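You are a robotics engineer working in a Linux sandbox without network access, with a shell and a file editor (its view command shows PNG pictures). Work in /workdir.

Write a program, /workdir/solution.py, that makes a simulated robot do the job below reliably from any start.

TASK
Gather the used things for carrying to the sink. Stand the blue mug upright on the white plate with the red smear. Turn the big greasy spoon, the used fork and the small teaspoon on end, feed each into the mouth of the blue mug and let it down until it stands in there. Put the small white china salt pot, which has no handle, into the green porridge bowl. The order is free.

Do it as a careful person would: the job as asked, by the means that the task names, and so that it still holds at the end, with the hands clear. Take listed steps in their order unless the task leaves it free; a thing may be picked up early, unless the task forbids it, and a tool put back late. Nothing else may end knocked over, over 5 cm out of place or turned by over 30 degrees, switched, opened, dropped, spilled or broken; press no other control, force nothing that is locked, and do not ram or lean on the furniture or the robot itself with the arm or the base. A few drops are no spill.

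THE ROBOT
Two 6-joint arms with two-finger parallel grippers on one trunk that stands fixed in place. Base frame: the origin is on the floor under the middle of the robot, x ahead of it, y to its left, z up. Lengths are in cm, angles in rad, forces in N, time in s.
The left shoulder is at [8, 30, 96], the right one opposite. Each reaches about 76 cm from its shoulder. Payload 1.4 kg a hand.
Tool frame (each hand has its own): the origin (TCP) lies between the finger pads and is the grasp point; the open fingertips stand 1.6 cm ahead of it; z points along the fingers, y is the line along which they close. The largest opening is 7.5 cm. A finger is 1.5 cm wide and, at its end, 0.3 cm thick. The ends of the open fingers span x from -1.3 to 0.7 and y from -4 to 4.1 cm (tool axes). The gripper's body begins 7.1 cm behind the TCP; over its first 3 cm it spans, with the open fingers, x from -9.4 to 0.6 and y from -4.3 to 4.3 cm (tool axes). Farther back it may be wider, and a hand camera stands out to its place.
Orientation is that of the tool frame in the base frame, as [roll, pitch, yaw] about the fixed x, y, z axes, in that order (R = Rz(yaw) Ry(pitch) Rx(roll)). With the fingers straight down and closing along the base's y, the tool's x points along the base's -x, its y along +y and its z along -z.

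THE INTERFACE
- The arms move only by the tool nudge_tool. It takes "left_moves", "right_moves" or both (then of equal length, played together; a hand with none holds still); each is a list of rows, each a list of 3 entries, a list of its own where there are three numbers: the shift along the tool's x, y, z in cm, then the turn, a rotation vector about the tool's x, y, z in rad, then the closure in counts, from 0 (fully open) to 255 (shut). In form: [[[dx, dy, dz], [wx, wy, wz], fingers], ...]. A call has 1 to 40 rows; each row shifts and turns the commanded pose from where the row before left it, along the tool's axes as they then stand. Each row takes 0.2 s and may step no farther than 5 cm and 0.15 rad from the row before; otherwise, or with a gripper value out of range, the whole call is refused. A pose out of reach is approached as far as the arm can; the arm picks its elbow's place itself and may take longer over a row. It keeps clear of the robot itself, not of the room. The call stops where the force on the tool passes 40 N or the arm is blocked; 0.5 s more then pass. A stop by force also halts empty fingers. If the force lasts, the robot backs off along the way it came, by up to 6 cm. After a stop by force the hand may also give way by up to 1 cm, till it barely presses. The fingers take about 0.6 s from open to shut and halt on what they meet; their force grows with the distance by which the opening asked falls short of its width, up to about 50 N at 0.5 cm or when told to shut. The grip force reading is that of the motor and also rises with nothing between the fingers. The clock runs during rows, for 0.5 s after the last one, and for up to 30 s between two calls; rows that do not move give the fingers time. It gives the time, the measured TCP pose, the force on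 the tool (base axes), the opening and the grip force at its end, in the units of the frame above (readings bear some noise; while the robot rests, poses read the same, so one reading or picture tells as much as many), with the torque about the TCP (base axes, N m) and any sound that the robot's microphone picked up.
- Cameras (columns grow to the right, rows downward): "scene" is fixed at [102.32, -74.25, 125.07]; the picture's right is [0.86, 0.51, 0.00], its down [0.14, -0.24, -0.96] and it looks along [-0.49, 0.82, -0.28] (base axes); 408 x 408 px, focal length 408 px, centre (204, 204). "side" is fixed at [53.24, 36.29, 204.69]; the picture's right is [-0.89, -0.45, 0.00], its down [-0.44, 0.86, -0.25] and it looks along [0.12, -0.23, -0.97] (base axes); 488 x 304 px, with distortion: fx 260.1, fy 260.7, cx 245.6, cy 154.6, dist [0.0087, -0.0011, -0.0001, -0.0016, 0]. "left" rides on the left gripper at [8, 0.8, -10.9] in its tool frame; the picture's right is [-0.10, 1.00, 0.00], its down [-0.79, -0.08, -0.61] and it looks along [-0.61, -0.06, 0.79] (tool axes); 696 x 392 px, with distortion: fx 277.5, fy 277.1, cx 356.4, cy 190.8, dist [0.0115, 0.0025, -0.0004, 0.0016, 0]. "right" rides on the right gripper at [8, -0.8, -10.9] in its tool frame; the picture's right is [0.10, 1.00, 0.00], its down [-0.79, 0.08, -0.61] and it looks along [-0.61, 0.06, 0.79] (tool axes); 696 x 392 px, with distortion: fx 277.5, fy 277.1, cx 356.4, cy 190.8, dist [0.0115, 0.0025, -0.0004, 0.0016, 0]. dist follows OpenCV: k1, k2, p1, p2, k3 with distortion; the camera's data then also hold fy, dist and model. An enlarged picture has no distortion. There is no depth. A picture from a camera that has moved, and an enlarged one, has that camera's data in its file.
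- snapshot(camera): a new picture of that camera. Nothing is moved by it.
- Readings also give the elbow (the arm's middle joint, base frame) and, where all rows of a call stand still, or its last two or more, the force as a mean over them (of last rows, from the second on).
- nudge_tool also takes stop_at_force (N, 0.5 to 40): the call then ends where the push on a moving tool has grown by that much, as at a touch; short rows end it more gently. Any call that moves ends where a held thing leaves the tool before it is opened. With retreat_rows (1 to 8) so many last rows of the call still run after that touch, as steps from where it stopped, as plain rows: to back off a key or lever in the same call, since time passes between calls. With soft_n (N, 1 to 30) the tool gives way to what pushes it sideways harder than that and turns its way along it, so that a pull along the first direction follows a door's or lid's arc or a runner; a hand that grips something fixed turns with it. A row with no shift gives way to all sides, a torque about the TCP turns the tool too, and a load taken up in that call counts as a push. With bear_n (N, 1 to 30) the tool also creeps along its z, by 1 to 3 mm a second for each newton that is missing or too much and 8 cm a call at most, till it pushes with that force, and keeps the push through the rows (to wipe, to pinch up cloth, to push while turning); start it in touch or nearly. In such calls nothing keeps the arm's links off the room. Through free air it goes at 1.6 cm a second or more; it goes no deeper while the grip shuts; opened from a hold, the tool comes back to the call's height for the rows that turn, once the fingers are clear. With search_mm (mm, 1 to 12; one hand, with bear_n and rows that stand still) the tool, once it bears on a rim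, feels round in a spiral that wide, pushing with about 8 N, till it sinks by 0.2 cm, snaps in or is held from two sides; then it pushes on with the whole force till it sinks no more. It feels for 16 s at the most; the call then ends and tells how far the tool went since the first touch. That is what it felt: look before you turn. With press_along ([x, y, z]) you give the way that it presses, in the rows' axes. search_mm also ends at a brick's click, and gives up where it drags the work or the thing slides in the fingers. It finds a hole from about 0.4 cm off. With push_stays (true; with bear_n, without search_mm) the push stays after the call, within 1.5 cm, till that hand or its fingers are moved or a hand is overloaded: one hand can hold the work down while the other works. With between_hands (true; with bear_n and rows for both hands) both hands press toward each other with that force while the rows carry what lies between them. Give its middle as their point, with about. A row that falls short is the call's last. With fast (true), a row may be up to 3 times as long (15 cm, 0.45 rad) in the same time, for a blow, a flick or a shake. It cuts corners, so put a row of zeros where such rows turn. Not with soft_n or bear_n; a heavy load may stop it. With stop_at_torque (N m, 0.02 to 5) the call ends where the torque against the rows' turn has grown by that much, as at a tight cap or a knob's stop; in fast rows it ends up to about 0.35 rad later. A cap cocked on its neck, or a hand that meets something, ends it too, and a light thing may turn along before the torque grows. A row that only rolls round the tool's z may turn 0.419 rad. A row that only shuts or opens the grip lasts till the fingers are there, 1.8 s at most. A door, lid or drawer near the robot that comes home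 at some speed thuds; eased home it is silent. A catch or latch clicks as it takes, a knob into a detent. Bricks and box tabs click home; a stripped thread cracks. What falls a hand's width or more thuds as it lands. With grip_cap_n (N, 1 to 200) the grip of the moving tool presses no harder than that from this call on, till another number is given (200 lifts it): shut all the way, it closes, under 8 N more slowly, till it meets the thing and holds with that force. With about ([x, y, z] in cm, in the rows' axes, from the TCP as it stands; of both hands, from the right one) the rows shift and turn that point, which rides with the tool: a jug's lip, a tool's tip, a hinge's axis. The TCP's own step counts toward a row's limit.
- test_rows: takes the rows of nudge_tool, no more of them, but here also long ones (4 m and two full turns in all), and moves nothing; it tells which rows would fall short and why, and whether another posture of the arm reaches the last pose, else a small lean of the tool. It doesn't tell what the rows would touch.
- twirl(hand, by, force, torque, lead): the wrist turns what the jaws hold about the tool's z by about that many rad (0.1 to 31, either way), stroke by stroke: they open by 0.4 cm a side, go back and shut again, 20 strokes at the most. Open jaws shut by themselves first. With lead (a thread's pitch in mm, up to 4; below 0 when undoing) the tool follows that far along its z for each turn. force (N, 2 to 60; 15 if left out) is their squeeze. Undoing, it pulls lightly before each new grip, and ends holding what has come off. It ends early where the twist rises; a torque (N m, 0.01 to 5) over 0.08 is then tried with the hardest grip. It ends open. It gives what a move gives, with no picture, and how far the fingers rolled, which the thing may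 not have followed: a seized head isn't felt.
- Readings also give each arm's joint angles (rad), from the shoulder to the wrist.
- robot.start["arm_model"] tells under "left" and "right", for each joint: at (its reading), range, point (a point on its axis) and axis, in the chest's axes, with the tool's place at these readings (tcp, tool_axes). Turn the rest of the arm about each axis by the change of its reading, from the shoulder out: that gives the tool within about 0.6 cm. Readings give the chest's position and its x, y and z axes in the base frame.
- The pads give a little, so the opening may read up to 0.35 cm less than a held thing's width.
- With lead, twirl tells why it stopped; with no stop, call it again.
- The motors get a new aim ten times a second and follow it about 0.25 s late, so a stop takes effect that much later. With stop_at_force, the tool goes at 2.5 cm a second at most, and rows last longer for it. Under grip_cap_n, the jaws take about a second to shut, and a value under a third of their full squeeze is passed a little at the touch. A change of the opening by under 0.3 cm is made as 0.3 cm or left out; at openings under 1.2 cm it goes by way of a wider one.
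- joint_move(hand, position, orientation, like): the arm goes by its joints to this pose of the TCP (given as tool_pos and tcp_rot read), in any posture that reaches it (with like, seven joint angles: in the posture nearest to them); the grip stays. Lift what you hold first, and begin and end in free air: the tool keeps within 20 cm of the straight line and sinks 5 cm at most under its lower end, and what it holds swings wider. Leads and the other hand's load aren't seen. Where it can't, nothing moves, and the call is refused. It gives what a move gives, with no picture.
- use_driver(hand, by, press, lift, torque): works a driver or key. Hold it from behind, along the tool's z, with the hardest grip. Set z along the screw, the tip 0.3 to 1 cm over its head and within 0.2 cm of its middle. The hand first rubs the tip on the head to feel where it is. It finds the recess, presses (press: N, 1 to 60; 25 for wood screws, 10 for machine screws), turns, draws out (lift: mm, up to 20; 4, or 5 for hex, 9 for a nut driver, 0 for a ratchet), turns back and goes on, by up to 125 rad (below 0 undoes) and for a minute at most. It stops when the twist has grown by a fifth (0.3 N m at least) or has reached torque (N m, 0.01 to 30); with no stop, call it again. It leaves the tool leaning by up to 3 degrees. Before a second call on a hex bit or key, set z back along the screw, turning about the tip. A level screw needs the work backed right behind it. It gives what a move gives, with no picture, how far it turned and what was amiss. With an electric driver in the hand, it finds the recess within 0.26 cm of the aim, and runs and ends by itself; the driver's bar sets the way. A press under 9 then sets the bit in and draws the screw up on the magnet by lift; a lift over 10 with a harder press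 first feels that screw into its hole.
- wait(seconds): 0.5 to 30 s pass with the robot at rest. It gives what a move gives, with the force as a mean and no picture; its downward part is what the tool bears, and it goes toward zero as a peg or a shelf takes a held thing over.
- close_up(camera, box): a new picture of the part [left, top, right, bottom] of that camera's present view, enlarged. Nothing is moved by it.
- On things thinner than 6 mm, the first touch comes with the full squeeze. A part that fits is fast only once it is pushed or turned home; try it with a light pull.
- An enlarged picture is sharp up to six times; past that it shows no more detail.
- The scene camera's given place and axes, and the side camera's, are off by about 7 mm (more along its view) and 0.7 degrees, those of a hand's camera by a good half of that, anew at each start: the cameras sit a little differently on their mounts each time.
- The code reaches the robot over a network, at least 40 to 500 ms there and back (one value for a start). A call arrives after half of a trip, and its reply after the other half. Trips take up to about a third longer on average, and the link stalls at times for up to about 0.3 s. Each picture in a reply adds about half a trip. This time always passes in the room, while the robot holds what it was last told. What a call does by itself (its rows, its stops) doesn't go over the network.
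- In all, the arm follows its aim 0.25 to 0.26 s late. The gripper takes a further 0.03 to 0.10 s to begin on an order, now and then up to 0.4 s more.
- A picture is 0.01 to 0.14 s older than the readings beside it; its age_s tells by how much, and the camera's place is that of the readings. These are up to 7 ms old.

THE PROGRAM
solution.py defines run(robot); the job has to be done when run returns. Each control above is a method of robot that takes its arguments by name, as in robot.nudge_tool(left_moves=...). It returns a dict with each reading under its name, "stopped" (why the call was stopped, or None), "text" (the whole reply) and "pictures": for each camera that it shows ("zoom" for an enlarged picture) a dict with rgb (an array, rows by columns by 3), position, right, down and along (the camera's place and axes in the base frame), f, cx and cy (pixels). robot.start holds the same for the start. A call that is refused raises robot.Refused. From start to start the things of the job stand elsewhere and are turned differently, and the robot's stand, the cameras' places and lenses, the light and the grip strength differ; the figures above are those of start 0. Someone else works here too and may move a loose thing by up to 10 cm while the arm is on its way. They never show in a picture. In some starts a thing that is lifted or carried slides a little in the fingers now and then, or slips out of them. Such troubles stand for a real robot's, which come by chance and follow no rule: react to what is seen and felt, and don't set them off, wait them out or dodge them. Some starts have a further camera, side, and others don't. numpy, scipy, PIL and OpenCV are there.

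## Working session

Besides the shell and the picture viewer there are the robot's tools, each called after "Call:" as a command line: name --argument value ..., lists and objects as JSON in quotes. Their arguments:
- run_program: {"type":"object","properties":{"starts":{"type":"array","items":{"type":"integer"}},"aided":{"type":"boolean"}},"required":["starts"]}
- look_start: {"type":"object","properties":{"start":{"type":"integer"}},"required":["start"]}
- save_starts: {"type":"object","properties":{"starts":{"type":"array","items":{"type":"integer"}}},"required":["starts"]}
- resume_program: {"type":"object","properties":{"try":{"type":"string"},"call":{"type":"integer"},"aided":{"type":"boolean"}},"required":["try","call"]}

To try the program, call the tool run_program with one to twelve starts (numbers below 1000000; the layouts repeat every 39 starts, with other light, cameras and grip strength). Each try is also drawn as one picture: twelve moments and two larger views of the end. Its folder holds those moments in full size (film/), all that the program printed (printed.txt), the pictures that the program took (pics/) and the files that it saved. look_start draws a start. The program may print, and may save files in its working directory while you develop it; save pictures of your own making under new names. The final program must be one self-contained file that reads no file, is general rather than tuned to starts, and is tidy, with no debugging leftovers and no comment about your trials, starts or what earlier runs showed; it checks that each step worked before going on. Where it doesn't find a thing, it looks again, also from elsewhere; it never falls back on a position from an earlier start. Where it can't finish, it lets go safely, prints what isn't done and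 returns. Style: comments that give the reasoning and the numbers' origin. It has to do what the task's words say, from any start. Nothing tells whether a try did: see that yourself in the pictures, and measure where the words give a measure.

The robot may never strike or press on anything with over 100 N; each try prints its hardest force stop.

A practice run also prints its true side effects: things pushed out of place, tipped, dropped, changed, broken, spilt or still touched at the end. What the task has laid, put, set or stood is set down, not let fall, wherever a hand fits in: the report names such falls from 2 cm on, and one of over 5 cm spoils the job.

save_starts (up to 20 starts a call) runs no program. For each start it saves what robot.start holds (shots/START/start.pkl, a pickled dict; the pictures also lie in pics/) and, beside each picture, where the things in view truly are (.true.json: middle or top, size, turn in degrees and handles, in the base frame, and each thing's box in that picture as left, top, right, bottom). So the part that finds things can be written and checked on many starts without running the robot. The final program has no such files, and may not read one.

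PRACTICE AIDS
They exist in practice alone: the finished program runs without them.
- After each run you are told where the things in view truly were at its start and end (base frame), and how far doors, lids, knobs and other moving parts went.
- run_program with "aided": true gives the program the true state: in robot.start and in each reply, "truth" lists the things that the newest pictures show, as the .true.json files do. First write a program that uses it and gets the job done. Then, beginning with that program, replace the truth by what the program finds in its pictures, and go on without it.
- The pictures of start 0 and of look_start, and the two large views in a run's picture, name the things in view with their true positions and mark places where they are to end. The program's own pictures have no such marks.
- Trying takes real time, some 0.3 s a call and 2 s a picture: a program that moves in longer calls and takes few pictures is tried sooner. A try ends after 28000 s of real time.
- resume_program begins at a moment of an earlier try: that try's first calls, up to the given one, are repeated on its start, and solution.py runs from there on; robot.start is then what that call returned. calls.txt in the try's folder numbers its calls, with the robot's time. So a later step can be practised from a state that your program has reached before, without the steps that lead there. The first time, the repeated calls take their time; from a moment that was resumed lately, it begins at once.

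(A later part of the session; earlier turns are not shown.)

```bash
cd /workdir; wc -l parts/*.py; grep -n '.\{111,\}' parts/*.py | cut -c1-220; cat dev/build.sh; ls dev; ls runs | tail -20
```

```text
   157 parts/10_geometry.py
   268 parts/20_arm.py
   348 parts/30_view.py
   330 parts/40_things.py
    91 parts/50_plan.py
   402 parts/60_world.py
   167 parts/70_holds.py
   182 parts/80_job.py
   254 parts/90_run.py
  2199 total
parts/20_arm.py:148:        """Like ik, for a row of poses. Where one is just out of reach, the tool leans as little as it must."""
parts/20_arm.py:150:        q, margin = self.ik(Pose(poses.p[:, None], plane @ rot(1, leans) @ plane.swapaxes(-1, -2) @ poses.R[:, None]))
parts/30_view.py:104:        return sample(self.depth, self.project(points)) > np.maximum((points - self.pose.p) @ self.pose.R[:, 2], 1)
parts/30_view.py:109:        rays = points[:, None] + way[:, None] * np.minimum(np.arange(0, 45, 0.7) / norm(way)[:, None], 1)[..., None]
parts/30_view.py:228:            scores = view.support(outline, pose.shifted(shifts), width / 15).mean(-1) - 0.06 * norm(nudges) ** 2
parts/30_view.py:230:            says.append((view, across, shifts[scores.argmax()], min(weight, 1) * (scores.max() / view.doubt) ** 2))
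parts/40_things.py:35:        rows, columns = (points[..., 2] * 10 + 50.5).astype(int), (norm(points[..., :2]) * 10 + 0.5).astype(int)
parts/40_things.py:59:        corners = cv2.convexHull((100 * rays[:, :2] / rays[:, 2:]).astype(np.float32), returnPoints=False)[:, 0]
parts/40_things.py:109:        low, high = ground(pose(self.point(np.array([-0.75, 0.6]) * self.size))) + flipped * np.array([0.6, 1.8])
parts/40_things.py:111:        return pose * Pose((low + 0.75 * self.size * slope) * UP, rot(1, -np.arctan(slope)) @ rot(0, np.pi * flipped))
parts/40_things.py:135:    EDGES = ([[0.47, 3.78, 1.57], [-0.2, 3.78, 1.68], [-0.9, 3.77, 1.23], [-2.37, 3.74, -0.97], [-3.6, 3.75, -2.85]],
parts/40_things.py:203:        attitudes += [placed(rot(2, yaw) @ rot(1, thing.side_tilt), thing.height / 2 * UP, places + thing.radius * UP)
parts/40_things.py:274:        np.add.at(template, (cells[:, 0], cells[:, 1]), weights * np.exp(-2j * bearing(pieces[:, 1] - pieces[:, 0])))
parts/40_things.py:312:    fits, found, taken = [], {}, {other: pose for other, pose in taken.items() if not (ground and other is PLATE)}
parts/60_world.py:46:        return COUNTER + np.interp(apart, [6.5, PLATE.lip], [PLATE.floor, PLATE.height]) * (apart < PLATE.lip + 0.3)
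parts/60_world.py:178:        return self.take(source, np.r_[middle - share * size / 2, middle + share * size / 2].round().astype(int).tolist())
parts/60_world.py:252:        q, covers = self.viewpoints(arm, self.room(arm, floor=TALLEST + 3, partner_at=postures), points, 0.15, 70)
parts/60_world.py:337:            for thing, fit in find_cutlery(pieces, views, cells, self.known(), self.ground if fallen else None).items():
parts/60_world.py:392:            pose, score = track(thing, old, views, [1.5, 1.5, 0.4, 0, 0, 0.2 * old.toppled], thing.level_frame(old))
parts/70_holds.py:58:        tools = placed(R @ rot(2, span(u[:, 3], -roll, roll)), [-0.3, 0, 0.5 + 0.5 * pose.toppled], thing.bar[k])
parts/70_holds.py:146:        cost += (roll / 0.22) ** 2 + barrier(cls.spare(pose.inv() * tools, lambda at: ball_distance(at, head)) / 0.3)
parts/80_job.py:31:                load = np.minimum(load, room.clearance(carry_balls(poses[likely], thing.balls), len(thing.balls)))
parts/80_job.py:40:        tools, cost = hold.tools(thing, pose, bearing((coming[..., None, :] @ pose.R)[..., 0, :]), self.ground, u)
parts/80_job.py:42:            spare = hold.spare(tools, lambda points: points[..., 2] - pose(thing.hull)[..., 2].min(-1)[..., None])
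parts/80_job.py:65:            goals = (leans * standing([0, 0], 0, span(u[:, 4], -4, 4))).shifted(floor + off + vec(0, 0, raised))
parts/80_job.py:92:            cost, u = optimise(lambda u: self.strain(arm, thing, *self.picking(arm, thing, hold, pose, u)[1:]), 4)
parts/80_job.py:130:        balls = carry_balls(pose.shifted(slides[:, None] + np.arange(1.3, 3.5, 0.5)[:, None] * UP), thing.balls)
parts/90_run.py:87:                pose, score = track(thing, tool * guess, views, widen * np.array(arm.hold.slack), tool * frame)
parts/90_run.py:214:                views = self.glance(np.vstack([self.poses[each](each.hull) for each in (thing, HOMES[thing])]))
parts/90_run.py:254:            print(f"Not done: the {thing.name} has not been put {'on' if home is PLATE else 'into'} the {home.name}.")
#!/bin/bash
# build.sh [experiment file]: joins the parts; with an experiment, adds the recorder and it
cd /workdir
cat parts/*.py > dev/sol.py
if [ -n "$1" ]; then cat parts/*.py dev/wrap.py dev/$1 > solution.py; else cp dev/sol.py solution.py; fi
build.sh
common.py
dry0.txt
dry1.txt
e.py
e1.py
e2.py
e3.py
e4.py
exp2.py
exp3.py
exp4.py
exp5.py
exp6.py
exp7.py
exp8.py
exp9.py
fit0.py
gauge.pkl
gauge2.pkl
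gauge3.pkl
kin0.py
lg
m.png
m0.png
m1.png
m2.png
m3.png
mock.py
mont.py
moved.py
o0.txt
o1
o1.txt
o2
p1.py
p2.py
rect.py
reg0.py
rp.py
sol.py
sub.py
t1.py
t2.py
t_91.py
t_a.py
t_b.py
t_cal.py
t_clut.py
t_decoy.py
t_dry.py
t_edges.py
t_fallen.py
t_fing.py
t_fing2.py
t_fing3.py
t_flip.py
t_gauge.py
t_gauge2.py
t_gauge3.py
t_gauge4.py
t_j.py
t_lean.py
t_plan.py
t_pot.py
t_rake.py
t_rake2.py
t_short.py
t_show.py
t_start.py
t_stone.py
t_stood.py
t_stood2.py
t_stood3.py
t_track.py
tape.py
tr.py
wrap.py
017_start100
017_start107
017_start116
017_start39
017_start42
017_start46
017_start57
017_start69
017_start75
017_start81
017_start88
017_start90
018_start42
019_start42
020_start42
021_start42
022_start116
023_start90
024_start90
025_start90
```

```bash
cd /workdir; cp -r parts bak/parts_f; dev/build.sh; cd dev; (OMP_NUM_THREADS=1 timeout 1500 python3 t_dry.py all 0 0 3 > dry0.txt 2>&1 &) ; (OMP_NUM_THREADS=1 timeout 1500 python3 t_dry.py all 0 30 > dry1.txt 2>&1 &); cd ..; cat parts/10_geometry.py parts/20_arm.py
```

```text
"""Gathers the used things: mug onto the plate, cutlery into the mug, salt pot into the bowl.

Lengths are in cm, angles in rad, forces in N. The sizes of the hand and of the things were
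measured in enlarged pictures.
"""
import cv2
import numpy as np
from scipy import fft, ndimage
from scipy.optimize import least_squares
from scipy.sparse.csgraph import dijkstra
from scipy.spatial import ConvexHull
from scipy.spatial.distance import cdist
from scipy.spatial.transform import Rotation

COUNTER = 90.0  # Height of the worktop. Touch, not this figure, ends each way down.
UP = np.array([0.0, 0.0, 1.0])
RANDOM = np.random.default_rng(1)


class Setback(Exception):
    """A step did not work out; looking again and trying anew may cure it."""


# --------------------------------------------------------------------------------------------
# Geometry. Poses and points may carry leading axes, so that many are handled at once.
# --------------------------------------------------------------------------------------------

def rot(axis, angle):
    """Rotation matrices about the x (0), y (1) or z (2) axis."""
    angle = np.asarray(angle, float)
    j, k = (axis + 1) % 3, (axis + 2) % 3
    R = np.zeros(angle.shape + (3, 3))
    R[..., axis, axis] = 1
    R[..., j, j] = R[..., k, k] = np.cos(angle)
    R[..., k, j], R[..., j, k] = np.sin(angle), -np.sin(angle)
    return R


def vec(*parts):
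    return np.stack(np.broadcast_arrays(*parts), -1).astype(float)


def norm(v):
    return np.sqrt((v * v).sum(-1))


def bearing(v):
    return np.arctan2(v[..., 1], v[..., 0])


def wrap(angle):
    return (angle + np.pi) % (2 * np.pi) - np.pi


def span(share, low, high):
    return low + share * (high - low)


def circle(radius, z=0.0, count=36):
    angle = np.linspace(0, 2 * np.pi, count + 1)
    return vec(radius * np.cos(angle), radius * np.sin(angle), z)


def grid(*axes):
    """All combinations of the given values, one array for each axis."""
    return [a.ravel() for a in np.meshgrid(*axes, indexing="ij")]


def subdivide(line, step):
    """Evenly spaced points along a polyline."""
    line = np.asarray(line, float)
    run = np.r_[0, np.cumsum(norm(np.diff(line, axis=0)))]
    at = np.linspace(0, run[-1], int(run[-1] / step) + 2)
    return vec(*[np.interp(at, run, column) for column in line.T])


def segments(*lines):
    """The pieces of some polylines, as pairs of points."""
    return np.concatenate([np.stack([line[:-1], line[1:]], 1) for line in lines])


class Pose:
    def __init__(self, p=(0, 0, 0), R=np.eye(3)):
        p, R = np.asarray(p, float), np.asarray(R, float)
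        shape = np.broadcast_shapes(p.shape[:-1], R.shape[:-2])
        self.p, self.R = np.broadcast_to(p, shape + (3,)), np.broadcast_to(R, shape + (3, 3))

    @staticmethod
    def of(v):
        """From a shift and a rotation vector."""
        return Pose(v[..., :3], Rotation.from_rotvec(v[..., 3:]).as_matrix())

    def __mul__(self, other):
        return Pose(self.p + (self.R @ other.p[..., None])[..., 0], self.R @ other.R)

    def __call__(self, points):
        return points @ np.swapaxes(self.R, -1, -2) + self.p[..., None, :]

    def __getitem__(self, index):
        return Pose(self.p[index], self.R[index])

    def inv(self):
        back = np.swapaxes(self.R, -1, -2)
        return Pose(-(back @ self.p[..., None])[..., 0], back)

    def shifted(self, by):
        return Pose(self.p + by, self.R)

    def turn(self):
        return Rotation.from_matrix(np.array(self.R)).as_rotvec()

    def towards(self, goal, share):
        """Poses on the straight way to another one."""
        share = np.asarray(share)[..., None]
        turn = Rotation.from_rotvec(share * (self.inv() * goal).turn()).as_matrix()
        return Pose(self.p + share * (goal.p - self.p), self.R @ turn)

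    @property
    def yaw(self):
        return bearing(self.R[..., 0])

    @property
    def tilt(self):
        return np.arccos(np.clip(self.R[..., 2, 2], -1, 1))

    @property
    def toppled(self):
        return self.tilt > 0.8


def standing(xy, z=COUNTER, yaw=0.0):
    xy = np.asarray(xy)
    return Pose(vec(xy[..., 0], xy[..., 1], z), rot(2, yaw))


def pointing(yaw, tilt):
    """Tool axes with level jaws, the fingers raised from straight down toward a bearing."""
    return rot(2, yaw) @ rot(1, np.pi - np.asarray(tilt))


def placed(R, point, at):
    """The poses with the given axes that bring a point of a body to some places."""
    return Pose(at - (R @ np.asarray(point, float)[..., None])[..., 0], R)


def carry_balls(pose, balls):
    """Balls are rows of x, y, z, radius. They stand in for bodies in tests of clearance."""
    centres = pose(balls[:, :3])
    radii = np.broadcast_to(balls[:, 3:], centres.shape[:-1] + (1,))
    return np.concatenate([centres, radii], -1)


def ball_distance(points, balls):
    flat = points.reshape(-1, 3)
    batches = np.array_split(flat, len(flat) // 1000 + 1)  # All at once would take too much memory.
    nearest = [(cdist(batch, balls[:, :3]) - balls[:, 3]).min(1) for batch in batches]
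    return np.concatenate(nearest).reshape(points.shape[:-1])


# --------------------------------------------------------------------------------------------
# The arms
# --------------------------------------------------------------------------------------------

# Link sizes and joint ranges are those of robot.start["arm_model"], without its idle joint.
SHOULDER_OUT, UPPER_ARM, FOREARM, WRIST, FOREARM_BEND = 2.0, 26.4, 25.23, 7.4, 0.24
WRIST_TO_TCP = np.array([4.4, 0.0, 16.63])
JOINT_LOW = np.array([-2.58, -1.535, 0.035, -1.535, 0.035, -2.059])
JOINT_HIGH = np.array([3.01, 2.059, 3.054, 1.535, 3.106, 2.059])
# Friction leaves each joint up to half a degree behind its command. About half of that is
# added in the direction of travel; all of it would make small corrections overshoot.
FRICTION_LAG = np.radians([0.08, 0.3, 0.22, 0.25, 0.2, 0.15])
FULL_GAP = 7.5

# One finger (y counts from its pad) and the rest of the hand, as balls in the tool frame.
FINGER_TIP = np.array([[0.2, 0.15, 1.35, 0.3], [-0.8, 0.15, 1.35, 0.3], [0.2, 0.4, -0.3, 0.5],
                       [-1.9, 0.4, -0.3, 0.5], [0.2, 0.8, -2.2, 0.8], [-3.0, 0.7, -2.2, 0.8]])
FINGER_ROOT = np.array([[x, 1.3, -5.0, 1.4] for x in (-0.1, -3.0, -5.9, -8.7)])
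HAND_BODY = np.array([[x, y, -7.9, 1.7] for x in (-0.9, -4.4, -8.2) for y in (-3.0, 0.0, 3.0)]
                     + [[-4.4, 0, z, 3.3] for z in (-11, -15, -19)]
                     + [[x, 0, -12.0, 0.9] for x in (1.5, 4.0, 6.0)]
                     + [[8.9, y, -11.8, 1.6] for y in (-1.0, 1.0)])
TIP_COUNT, LINK_COUNT = 2 * len(FINGER_TIP), 10


def hand_balls(gap):
    """The hand at an opening; the first TIP_COUNT balls are the ends of the fingers."""
    return np.vstack([(part + [0, gap / 2, 0, 0]) * [1, side, 1, 1]
                      for part in (FINGER_TIP, FINGER_ROOT) for side in (1, -1)] + [HAND_BODY])


def picture_pose(picture):
    axes = np.stack([picture["right"], picture["down"], picture["along"]], 1)
    return Pose(picture["position"], Rotation.from_matrix(axes).as_matrix())


class Link:
    """The robot's controls, and its latest readings."""

    def __init__(self, robot):
        self.robot, self.readings = robot, robot.start

    def call(self, control, **arguments):
        try:
            reply = getattr(self.robot, control)(**arguments)
        except self.robot.Refused as refusal:
            raise Setback(f"{control} was refused: {refusal}")
        if "t" in reply:
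            self.readings = reply
        return reply


class Arm:
    """Kinematics and motion of one arm.

    "Read" poses are those that the motors report. The hand is truly up to several degrees off
    them, mostly by constant amounts; fk and ik allow for that once `error` has been fitted.
    """

    # Expected size of the errors: joint zeros, then shift and turn of the hand and of the base.
    ERROR_SIZE = np.r_[np.radians([0.4, 0.8, 1, 2.2, 1.8, 1.8]), 0.12, 0.1, 0.2, np.radians([0.5] * 3),
                       0.7, 0.4, 0.4, np.radians([0.5, 1, 0.1])]

    def __init__(self, link, name):
        self.link, self.name = link, name
        start = link.readings
        model = start["arm_model"][name]
        self.sign = np.sign(model["axis"][0][2])  # The two arms mirror each other.
        self.base = np.add(start["chest position"], model["point"][0][:2] + model["point"][1][2:])
        self.given_mount = self.read_pose.inv() * picture_pose(start["pictures"][name])
        self.mount = self.given_mount
        self.set_error(np.zeros(18))
        self.heading = np.zeros(6)  # The way each joint last moved.
        self.closure = 0
        self.load = self.hold = self.grasp = None  # The thing in the jaws, how, and its pose there.
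        self.taken_from = None  # The pose that the load had before.
        self.overview = View(self, start["pictures"][name])

    def set_error(self, error):
        self.error, self.twist = error, Pose.of(error[6:12])
        self.stand = Pose(self.base) * Pose.of(error[12:]) * Pose(-self.base)

    def reading(self, what):
        return self.link.readings[f"{self.name}_{what}"]

    @property
    def read_pose(self):
        turn = Rotation.from_euler("xyz", self.reading("tcp_rot"))
        return Pose(self.reading("tool_pos"), turn.as_matrix())

    @property
    def joints(self):
        return self.read_ik(self.read_pose)[0]

    @property
    def pose(self):
        return self.fk(self.joints)

    @property
    def gap(self):
        return self.reading("finger_gap")

    def chain(self, q):
        """Shoulder, elbow, the wrist's pitch joint and its centre, and the axes before the roll."""
        yaw = self.sign * q[..., 0]
        out = vec(np.cos(yaw), np.sin(yaw), 0)
        pitch = q[..., 1:4].sum(-1)
        points = [self.base + SHOULDER_OUT * out]
        for length, angle in ((UPPER_ARM, q[..., 1]),
                              (FOREARM, q[..., 1] + q[..., 2] - FOREARM_BEND), (WRIST, pitch)):
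            angle = np.asarray(angle)[..., None]
            points.append(points[-1] + length * (np.sin(angle) * out + np.cos(angle) * UP))
        return points, rot(2, yaw) @ rot(1, pitch) @ rot(0, self.sign * (q[..., 4] - np.pi / 2))

    def read_fk(self, q):
        points, R = self.chain(q)
        R = R @ rot(2, self.sign * q[..., 5])
        return Pose(points[-1] + R @ WRIST_TO_TCP, R)

    def read_ik(self, pose, offset=0.0):
        """Joint angles, and their least distance from a limit (below 0: out of reach)."""
        wrist = pose.p - pose.R @ WRIST_TO_TCP - self.base
        yaw = bearing(wrist)
        R = rot(2, -yaw) @ pose.R
        pitch = wrap(np.arctan2(R[..., 0, 2], R[..., 2, 2]) - 2) + 2
        out = norm(wrist[..., :2]) - SHOULDER_OUT - WRIST * np.sin(pitch)
        up = wrist[..., 2] - WRIST * np.cos(pitch)
        cosine = (out ** 2 + up ** 2 - UPPER_ARM ** 2 - FOREARM ** 2) / (2 * UPPER_ARM * FOREARM)
        bend = np.arccos(np.clip(cosine, -1, 1))
        shoulder = np.arctan2(out, up) - np.arctan2(FOREARM * np.sin(bend),
                                                    UPPER_ARM + FOREARM * np.cos(bend))
        elbow = bend + FOREARM_BEND
        q = vec(self.sign * yaw, shoulder, elbow, pitch - shoulder - elbow,
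                np.pi / 2 - self.sign * np.arcsin(np.clip(R[..., 1, 2], -1, 1)),
                self.sign * np.arctan2(R[..., 1, 0], R[..., 1, 1])) - offset
        # At full stretch the arm wanders, so its last 0.4 cm are left alone; 1 cm counts like 0.06 rad.
        return q, np.minimum(np.minimum(q - JOINT_LOW, JOINT_HIGH - q).min(-1), 0.75 * (0.97 - cosine))

    def fk(self, q):
        return self.stand * self.read_fk(q + self.error[:6]) * self.twist

    def ik(self, pose):
        return self.read_ik(self.stand.inv() * pose * self.twist.inv(), self.error[:6])

    def ik_leaning(self, poses):
        """Like ik, for a row of poses. Where one is just out of reach, the tool leans as little as it must."""
        leans, plane = np.linspace(-0.2, 0.2, 41), rot(2, bearing(poses.p - self.base))[:, None]
        q, margin = self.ik(Pose(poses.p[:, None], plane @ rot(1, leans) @ plane.swapaxes(-1, -2) @ poses.R[:, None]))
        best = np.arange(len(q)), (np.minimum(margin, 0.02) - 0.1 * np.abs(leans)).argmax(1)
        return q[best], margin[best]

    def camera_pose(self, given):
        return self.fk(self.read_ik(given * self.given_mount.inv())[0]) * self.mount

    def preview(self):
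        """A view with the camera's present place, to work out what it would show."""
        self.overview.given = self.read_pose * self.given_mount
        self.overview.locate()
        return self.overview

    def balls(self, q, gap):
        """The hand, then LINK_COUNT balls for wrist and forearm, the last three for the upper arm."""
        (shoulder, elbow, pitch, centre), R = self.chain(q + self.error[:6])
        # The forearm is cranked: it leaves the elbow's housing 6 cm off the joint's axis.
        crank = elbow - 6 * (rot(2, self.sign * q[..., 0]) @ rot(1, q[..., 1] + q[..., 2]))[..., 0]
        links = [centre - 6.5 * R[..., 0], pitch, elbow]
        links += [crank + share * (pitch - crank) for share in (0.1, 0.33, 0.56, 0.78)]
        links += [shoulder + share * (elbow - shoulder) for share in (0.25, 0.5, 0.75)]
        links = self.stand(np.stack(links, -2))
        links = np.concatenate([links, np.full(links.shape[:-1] + (1,), 4.5)], -1)
        return np.concatenate([carry_balls(self.fk(q), hand_balls(gap)), links], -2)

    def send(self, rows, **options):
        reply = self.link.call("nudge_tool", **{f"{self.name}_moves": rows}, **options)
        if reply["stopped"]:
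            self.heading = np.zeros(6)
            raise Setback(f"the {self.name} arm was stopped: {reply['stopped']}")

    def follow(self, path, speed=3.5, **options):
        """Goes along a path of joint angles, at `speed` cm a row, easing in and out."""
        path = subdivide(np.vstack([self.joints, path]), 0.01)
        poses = self.read_fk(path)
        steps = poses[:-1].inv() * poses[1:]
        # A turn counts by a lever of 26 cm: 3.5 cm a row then keep it under the 0.15 rad allowed.
        effort = np.r_[0, np.cumsum(np.maximum(norm(steps.p), 26 * norm(steps.turn())))] / speed
        calls = int(effort[-1] / 35) + 1
        for call in range(calls):
            count = int(np.ceil(effort[-1] / calls))
            count += 2 if count > 2 else 0
            pace = np.minimum(np.minimum(np.arange(count), np.arange(count)[::-1]) + 1, 3)
            at = effort[-1] * (call + np.cumsum(pace) / max(pace.sum(), 1)) / calls
            last = self.joints
            commands = [last + FRICTION_LAG * self.heading]
            for q in vec(*[np.interp(at, effort, column) for column in path.T]):
                self.heading = np.clip(self.heading + (q - last) / 0.0015, -1, 1)
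                commands.append(q + FRICTION_LAG * self.heading)
                last = q
            poses = self.read_fk(np.array(commands + commands[-1:]))
            steps = poses[:-1].inv() * poses[1:]
            turns = steps.turn()
            turns *= np.minimum(1, 0.149 / np.maximum(norm(turns), 1e-9))[:, None]
            self.send([[p.tolist(), w.tolist(), self.closure] for p, w in zip(steps.p, turns)],
                      **options)

    def glide(self, goal, speed=1.5, **options):
        """Moves the tool along a straight line."""
        q, margin = self.ik_leaning(self.pose.towards(goal, np.linspace(0.05, 1, 20)))
        if margin.min() < -0.04:
            raise Setback(f"the {self.name} arm cannot reach along its way")
        self.follow(q, speed, **options)

    def settle(self, goal, within=0.2):
        """Corrects what friction and sag leave, till the readings show the hand at its goal."""
        q = self.ik_leaning(goal[None])[0][0]
        for _ in range(7):
            off = self.pose.inv() * self.fk(q)
            if norm(off.p) < within and norm(off.turn()) < 0.1 * within:
                break
            # A joint that is nearly there is left alone, or it would only jump to the other side.
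            self.follow(np.where(np.abs(q - self.joints) > 0.0015, q, self.joints), 1.0)

    def move(self, goal, within=0.2):
        self.glide(goal, 1.0)
        self.settle(goal, within)

    def still(self, gap):
        self.closure = int(np.clip(round(255 * (1 - gap / FULL_GAP)), 0, 255))
        return [[0, 0, 0], [0, 0, 0], self.closure]

    def open_to(self, gap):
        self.send([self.still(gap), self.still(gap)])

    def grips(self):
        return self.hold.widths[0] < self.gap < self.hold.widths[1]

    def let_go(self):
        """Opens the jaws, and backs out the way they came."""
        hold = self.hold
        self.open_to(hold.opening)
        self.hold = None
        self.glide(self.pose.shifted(hold.way_out(self.pose, self.pose * self.grasp)), 1.0)

    def touch_down(self, force, distance, then=()):
        """Sinks till it bears on something some way below, then moves the jaws to the given gaps."""
        rows = [[[0, 0, 0], [0, 0, 0], self.closure]] * int(4 + distance / 0.3)  # 1.6 cm/s in free air.
        self.send(rows + [self.still(gap) for gap in then], bear_n=force,
                  press_along=(-UP @ self.pose.R).tolist())
        self.heading = np.zeros(6)


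class FixedCamera:
    ERROR_SIZE = np.r_[0.5, 0.5, 0.9, np.radians([0.5] * 3)]  # As given for their mounts.

    def __init__(self, name, picture):
        self.name, self.error = name, np.zeros(6)
        self.overview = View(self, picture)

    def set_error(self, error):
        self.error = error

    def camera_pose(self, given):
        return given * Pose.of(self.error)

    def preview(self):
        self.overview.locate()
        return self.overview
```

```bash
cd /workdir; cat parts/30_view.py
```

```text
# --------------------------------------------------------------------------------------------
# Pictures, and fitting outlines to them
# --------------------------------------------------------------------------------------------

def blur(image, sigma):
    return cv2.GaussianBlur(image, (0, 0), sigma)


def sample(image, uv):
    """Image values at any points; zero outside."""
    flat = np.asarray(uv, np.float32).reshape(-1, 2)
    table = np.pad(flat, ((0, 256 - len(flat) % 256), (0, 0))).reshape(-1, 256, 2)
    values = cv2.remap(image, table, None, cv2.INTER_LINEAR).reshape((-1,) + image.shape[2:])
    return values[:len(flat)].reshape(uv.shape[:-1] + image.shape[2:])


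def slopes(image):
    return cv2.Sobel(image, -1, 1, 0, scale=0.125), cv2.Sobel(image, -1, 0, 1, scale=0.125)


def edge_field(image):
    """Sharp edges as strength (0 to 1) times cos and sin of twice their direction.

    Steel mirrors whatever is around it, so only its outline is dependable. The stone's
    speckles and its glare are soft: their slope survives a blur, and is taken off. What is
    left of them points every way and so averages to nothing along an outline.
    """
    image = 16 * np.sqrt(image.astype(np.float32))  # Evens out contrast in light and shade.
    gx, gy = slopes(blur(image, 0.6))
    field = np.dstack([(gy * gy - gx * gx).mean(2), -2 * (gx * gy).mean(2)])
    fine = np.sqrt(norm(field)) + 1e-3
    gx, gy = slopes(blur(image, 2.0))
    sharp = np.maximum(fine - 1.2 * np.sqrt((gx * gx + gy * gy).mean(2)), 0)
    grain = 1.5 + 2 * np.percentile(sharp[::3, ::3], 70)
    return field * (sharp ** 2 / (sharp ** 2 + grain ** 2) / fine ** 2)[..., None]


def tint(rgb, name):
    """Whether colours are of a kind. The limits are wide, as each camera has its own cast."""
    r, g, b = np.moveaxis(rgb.astype(np.float32), -1, 0)
    top, low = np.maximum(np.maximum(r, g), b), np.minimum(np.minimum(r, g), b)
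    if name == "blue":
        return (b > 1.8 * r + 10) & (b > 1.25 * g)
    if name == "green":
        return (g > 1.45 * r + 6) & (g > 1.08 * b)
    if name == "yellow":
        return (np.minimum(r, g) > 1.5 * b + 15) & (g > 0.75 * r)
    if name == "red":
        return (r > 1.08 * g) & (r > 1.05 * b) & (g > 50)
    if name == "vivid":
        return (top > 80) & (top > 1.6 * low)
    return (top > 85) & (top < 1.55 * low)  # White china, in light or shade.


class View:
    """A picture, undistorted, and how deep one can see at each pixel before the robot is in the way."""

    def __init__(self, source, picture):
        self.source, self.given, self.rgb = source, picture_pose(picture), picture["rgb"]
        self.focal = np.array([picture["f"], picture.get("fy", picture["f"])])
        self.centre = np.array([picture["cx"], picture["cy"]]) - 0.5
        self.depth = np.full(self.rgb.shape[:2], 1000, np.float32)
        if "dist" in picture:
            lens = np.r_[np.c_[np.diag(self.focal), self.centre], [[0, 0, 1]]]
            self.rgb, self.depth = (cv2.undistort(image, lens, np.array(picture["dist"], float))
                                    for image in (self.rgb, self.depth))
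        self.depth = cv2.erode(self.depth, np.ones((7, 7)), borderValue=0)
        self.vessels = {}  # Where china stood when the picture was taken; it hides things too.
        self.fields = {}
        self.doubt = 0.5  # How far the view may be off sideways, as the working hand has it.
        self.locate()

    @property
    def free(self):
        return (self.depth > 500).astype(np.uint8)

    def locate(self):
        self.pose = self.source.camera_pose(self.given)

    def project(self, points):
        local = (points - self.pose.p) @ self.pose.R
        uv = local[..., :2] / np.maximum(local[..., 2:], 0.5) * self.focal + self.centre
        return np.where(local[..., 2:] > 0.5, uv, -1e4)

    def rays(self, uv):
        flat = (uv - self.centre) / self.focal
        return vec(flat[..., 0], flat[..., 1], 1)

    def on_level(self, uv, z):
        rays = self.rays(uv) @ self.pose.R.T
        return self.pose.p + rays * (z - self.pose.p[2]) / np.minimum(rays[..., 2:], -1e-3)

    def scale(self, point):
        """Pixels to the centimetre at a point."""
        return self.focal[0] / np.maximum((point - self.pose.p) @ self.pose.R[:, 2], 0.5)

    def may_show(self, points, radius):
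        half = np.array(self.rgb.shape[1::-1]) / 2
        return (np.abs(self.project(points) - half) - half).max(-1) < 2 * radius * self.scale(points)

    def sees(self, points):
        return sample(self.depth, self.project(points)) > np.maximum((points - self.pose.p) @ self.pose.R[:, 2], 1)

    def shows(self, thing, points):
        """Like `sees`, but minds the walls of vessels other than the thing itself."""
        way = self.pose.p - points
        rays = points[:, None] + way[:, None] * np.minimum(np.arange(0, 45, 0.7) / norm(way)[:, None], 1)[..., None]
        seen = self.sees(points)
        for vessel, pose in self.vessels.items():
            if vessel is not thing:
                seen &= ~vessel.crossed_by(pose.inv()(rays))
        return seen

    def hide_hull(self, points, pad):
        uv = np.clip(self.project(points), -1e4, 1e4)
        if uv.min() > -1e4:
            hull = cv2.convexHull(uv.round().astype(np.int32))
            cv2.fillConvexPoly(self.depth, hull, 0)
            cv2.polylines(self.depth, [hull], True, 0, 2 * pad)

    def hide_balls(self, balls):
        drawn, scales = np.full_like(self.depth, 1000), self.scale(balls[:, :3])
        for k in np.argsort(scales):
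            uv, size = self.project(balls[k, :3]), scales[k] * (1.1 * balls[k, 3] + 0.45)
            if np.abs(uv).max() < 3000 and size < 400:
                cv2.circle(drawn, uv.round().astype(int).tolist(), int(size), self.focal[0] / scales[k], -1)
        self.depth = np.minimum(self.depth, drawn)

    def field(self, level):
        """The edge field, widened about twofold at each level for a wider capture."""
        if level not in self.fields:
            if level == 0:
                self.fields[0] = edge_field(self.rgb) * (self.depth > 0)[..., None]
            else:
                self.fields[level] = blur(self.field(0), 0.7 * 2 ** level) * 1.7 ** level
        return self.fields[level]

    def support(self, outline, poses, reach=0.0):
        """How well each piece of an outline lies on an edge, for each of the poses."""
        ends = self.project(poses(outline.reshape(-1, 3))).astype(np.float32)
        first, second = ends[..., 0::2, :], ends[..., 1::2, :]
        dx, dy = np.moveaxis(second - first, -1, 0)
        pixels = reach * self.scale(poses.p.reshape(-1, 3)[0])
        field = sample(self.field(int(np.clip(np.log2(pixels + 1e-3), 0, 4))), (first + second) / 2)
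        return (field[..., 0] * (dx * dx - dy * dy) + field[..., 1] * 2 * dx * dy) / (
            dx * dx + dy * dy + 1e-6)


def fit_outline(shape, pose, views, spread, frame=None, finest=0.05):
    """Moves a shape till its outline lies on the views' edges. Gives the pose and its score.

    `spread` says how far to search: three shifts and three turns in `frame`, which is the
    shape's own if not given. Each round tries a cloud of poses on edges that are widened to
    match, then halves the cloud. Where the views leave a choice, the smaller move wins.
    """
    spread, frame = np.asarray(spread, float), frame or pose
    lever = np.r_[1, 1, 1, [shape.size + norm(pose.p - frame.p)] * 3]
    count = min(50 * 2 ** np.count_nonzero(spread), 1000)
    move, reach = np.zeros(6), (spread * lever).max()
    while True:
        moves = move + RANDOM.uniform(-1, 1, (count, 6)) * np.minimum(spread, reach / lever)
        moves[0] = move
        poses = frame * Pose.of(moves) * (frame.inv() * pose)
        scores = score_outline(shape, poses, views, reach / 4)
        best = (scores - 0.015 * norm(moves / (spread + 1e-9)) ** 2).argmax()
        move, reach = moves[best], 0.55 * reach
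        if reach < finest:
            return poses[best], score_outline(shape, poses[[best]], views, finest / 2)[0]


def sightings(shape, pose, views):
    """For each view that shows a shape: the pieces of outline in sight, and their weight.

    Views with more detail count for more, and so do near ones, as their errors matter less.
    """
    for view in views:
        scale = view.scale(pose.p)
        if view.may_show(pose.p, shape.size):
            outline = shape.outline(pose.inv()(view.pose.p[None])[0])
            seen = view.shows(shape, pose(outline.mean(1)))
            if seen.mean() > 0.15:
                nearness = 80 / (40 + norm(view.pose.p - pose.p))
                yield view, outline[seen], min(scale / 10, 1.5) ** 2 * nearness * seen.mean()


def weighted(scores, weights):
    """A mean in which too little in sight counts against."""
    return sum(score * weight for score, weight in zip(scores, weights)) / max(sum(weights), 0.4)


def score_outline(shape, poses, views, reach=0.0):
    """Mean support over all that the views show of a shape near the first of the poses."""
    seen = list(sightings(shape, poses[0], views))
    return np.zeros(len(poses.p)) + weighted(
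        [view.support(outline, poses, reach).mean(-1) for view, outline, _ in seen], [s[2] for s in seen])


def best_supports(shape, pose, views):
    """Outline, support and weight by view. Each may be off by the 0.35 cm that calibration leaves."""
    steps = np.linspace(-0.35, 0.35, 15)
    nudges = vec(*grid(steps, steps), 0)
    for view, outline, weight in sightings(shape, pose, views):
        support = view.support(outline, pose.shifted(nudges @ view.pose.R.T))
        yield outline, support[support.mean(-1).argmax()], weight


def presence(shape, pose, views):
    """How clearly the views show a shape at a pose."""
    seen = list(best_supports(shape, pose, views))
    return weighted([support.mean() for _, support, _ in seen], [weight for _, _, weight in seen])


def track(shape, pose, views, spread, frame=None):
    """Fits a shape to a few views, and shifts these till they agree about it.

    Calibration can leave a view 1 cm off. A fit to such views would be blurred, or would turn
    the shape to please them all. So each view has its own say on where the shape is, across its
    line of sight, and they are weighed by how clear and how trusted they are.
    """
    pose = fit_outline(shape, pose, views, spread, frame, finest=0.3)[0]
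    for width in (1.2, 0.4):
        steps = np.linspace(-width, width, 31)
        nudges, says = vec(*grid(steps, steps), 0), []
        for view, outline, weight in sightings(shape, pose, views):
            shifts = nudges @ view.pose.R.T
            scores = view.support(outline, pose.shifted(shifts), width / 15).mean(-1) - 0.06 * norm(nudges) ** 2
            across = np.eye(3) - np.outer(view.pose.R[:, 2], view.pose.R[:, 2])
            says.append((view, across, shifts[scores.argmax()], min(weight, 1) * (scores.max() / view.doubt) ** 2))
        mean = np.linalg.solve(0.1 * np.eye(3) + sum(trust * across for _, across, _, trust in says),
                               np.zeros(3) + sum(trust * shift for _, _, shift, trust in says))
        for view, across, shift, _ in says:
            view.pose = view.pose.shifted(across @ mean - shift)
        pose = fit_outline(shape, pose.shifted(mean), views, width / 2 * np.array(spread), frame)[0]
    return pose, presence(shape, pose, views)


# --------------------------------------------------------------------------------------------
# Calibration on the stone's speckles
# --------------------------------------------------------------------------------------------

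MAP_SCALE = 4  # Cells to the centimetre; a speckle is about 1 cm wide.
MAP_CORNER = np.array([-5.0, -110.0])  # The map holds all that the arms can reach.
MAP = np.dstack([np.mgrid[0:100 * MAP_SCALE, 0:220 * MAP_SCALE].transpose(1, 2, 0) / MAP_SCALE
                 + MAP_CORNER, np.full((100 * MAP_SCALE, 220 * MAP_SCALE), COUNTER)])


def map_cell(points):
    """Column and row in the map."""
    return (points[..., 1::-1] - MAP_CORNER[::-1]) * MAP_SCALE


class Sheet:
    """Views from one place, laid flat on the worktop's plane and reduced to speckle contrast."""

    def __init__(self, views):
        self.view, self.pose = views[0], views[0].pose
        grey, self.valid = np.zeros(MAP.shape[:2], np.float32), np.zeros(MAP.shape[:2], bool)
        away = norm(MAP - self.pose.p)
        for view in views:
            uv = view.project(MAP)
            # Speckles need about 2.5 px/cm along the direction in which they are foreshortened.
            good = view.sees(MAP) & (
                view.scale(MAP) * (self.pose.p[2] - COUNTER) > 2.5 * away)
            flat = sample(blur(np.sqrt(view.rgb.mean(2, dtype=np.float32)), 1.0), uv)
            grey[good], self.valid = flat[good], self.valid | good
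        inside = self.valid.astype(np.float32)
        band = blur(grey, 0.8) / (blur(inside, 0.8) + 1e-3) - blur(grey, 4) / (blur(inside, 4) + 1e-3)
        band *= inside
        self.contrast = band / np.sqrt(blur(band * band, 6) + 0.02)


def match_sheets(a, b, reach):
    """Spots of the stone that both sheets show, as rays of their cameras; None if too few."""
    half, reach = 9, int(reach * MAP_SCALE)  # Patches of 4.5 cm hold a dozen speckles.
    both = cv2.erode((a.valid & b.valid).astype(np.uint8), np.ones((2 * half + 1,) * 2))
    edge = half + reach
    cells = np.argwhere(both[edge:-edge:7, edge:-edge:7]) * 7 + edge
    found = []
    for i, j in cells[RANDOM.permutation(len(cells))[:350]]:
        fit = cv2.matchTemplate(b.contrast[i - edge:i + edge + 1, j - edge:j + edge + 1],
                                a.contrast[i - half:i + half + 1, j - half:j + half + 1],
                                cv2.TM_CCOEFF_NORMED)
        k, m = np.unravel_index(fit.argmax(), fit.shape)
        if fit[k, m] > 0.6 and 0 < min(k, m) and max(k, m) < 2 * reach:
            around = np.array([fit[k - 1:k + 2, m], fit[k, m - 1:m + 2]])
            curve = around @ [-1, 2, -1]
            if curve.min() > 0.03:  # A straight edge fits anywhere along itself.
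                peak = [k - reach, m - reach] + (around[:, 2] - around[:, 0]) / (2 * curve)
                found.append([MAP[i, j, :2], MAP[i, j, :2] + peak / MAP_SCALE])
    if len(found) < 20:
        return None
    found = np.array(found)
    agree = cv2.findHomography(found[:, 0], found[:, 1], cv2.RANSAC, 0.25)[1]
    if agree is None or agree.sum() < max(20, 0.25 * len(found)):
        return None
    found = standing(found[agree[:, 0] > 0][:40]).p
    return [(sheet.view, sheet.pose.inv()(found[:, side])) for side, sheet in enumerate((a, b))]


def calibrate(groups):
    """Fits the errors of arms and cameras so that all views agree about the stone.

    Each group holds the views from one place. The first round has to catch errors of several
    degrees; the later ones match more exactly, on sheets that are by then nearly aligned.
    Gives the matched spots, which are sure to be bare worktop.
    """
    sources = list({group[0].source.name: group[0].source for group in groups}.values())
    sizes = np.concatenate([source.ERROR_SIZE for source in sources])
    cuts = np.cumsum([len(source.ERROR_SIZE) for source in sources])[:-1]

    def spots(errors):
        for source, error in zip(sources, np.split(errors * sizes, cuts)):
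            source.set_error(error)
        for group in groups:
            group[0].locate()
        sides = []
        for side in zip(*matches):
            eyes = np.concatenate([np.broadcast_to(v.pose.p, rays.shape) for v, rays in side])
            ways = np.concatenate([rays @ v.pose.R.T for v, rays in side])
            sides.append(eyes + ways * (COUNTER - eyes[:, 2:]) / ways[:, 2:])
        return sides

    def misfit(errors):
        # The model is good to some 0.1 cm, and spots of one pair of views err together,
        # hence the larger unit. The root softens wrong matches.
        first, second = spots(errors)
        off = (first - second)[:, :2] / 0.35
        return np.r_[(off / (1 + norm(off)[:, None] ** 2) ** 0.25).ravel(), errors]

    errors = np.concatenate([source.error for source in sources]) / sizes
    for reach in (6.0, 3.0, 1.0):
        sheets = [Sheet(group) for group in groups]
        coarse = np.array([sheet.valid[::8, ::8].ravel() for sheet in sheets], np.float32)
        overlap = coarse @ coarse.T - np.diag(coarse.sum(1))
        pairs = {(max(i, j), min(i, j)) for i, row in enumerate(overlap)
                 for j in np.argsort(-row)[:5] if row[j] > 40}
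        matches = [match_sheets(sheets[i], sheets[j], reach) for i, j in sorted(pairs)]
        matches = [match for match in matches if match]
        if len(matches) < 3:
            raise Setback("the cameras cannot be matched on the worktop")
        errors = least_squares(misfit, errors, max_nfev=12).x
        stone = spots(errors)
        for group in groups:
            for view in group:
                view.locate()
    return stone[0][norm(stone[0] - stone[1]) < 0.3]
```

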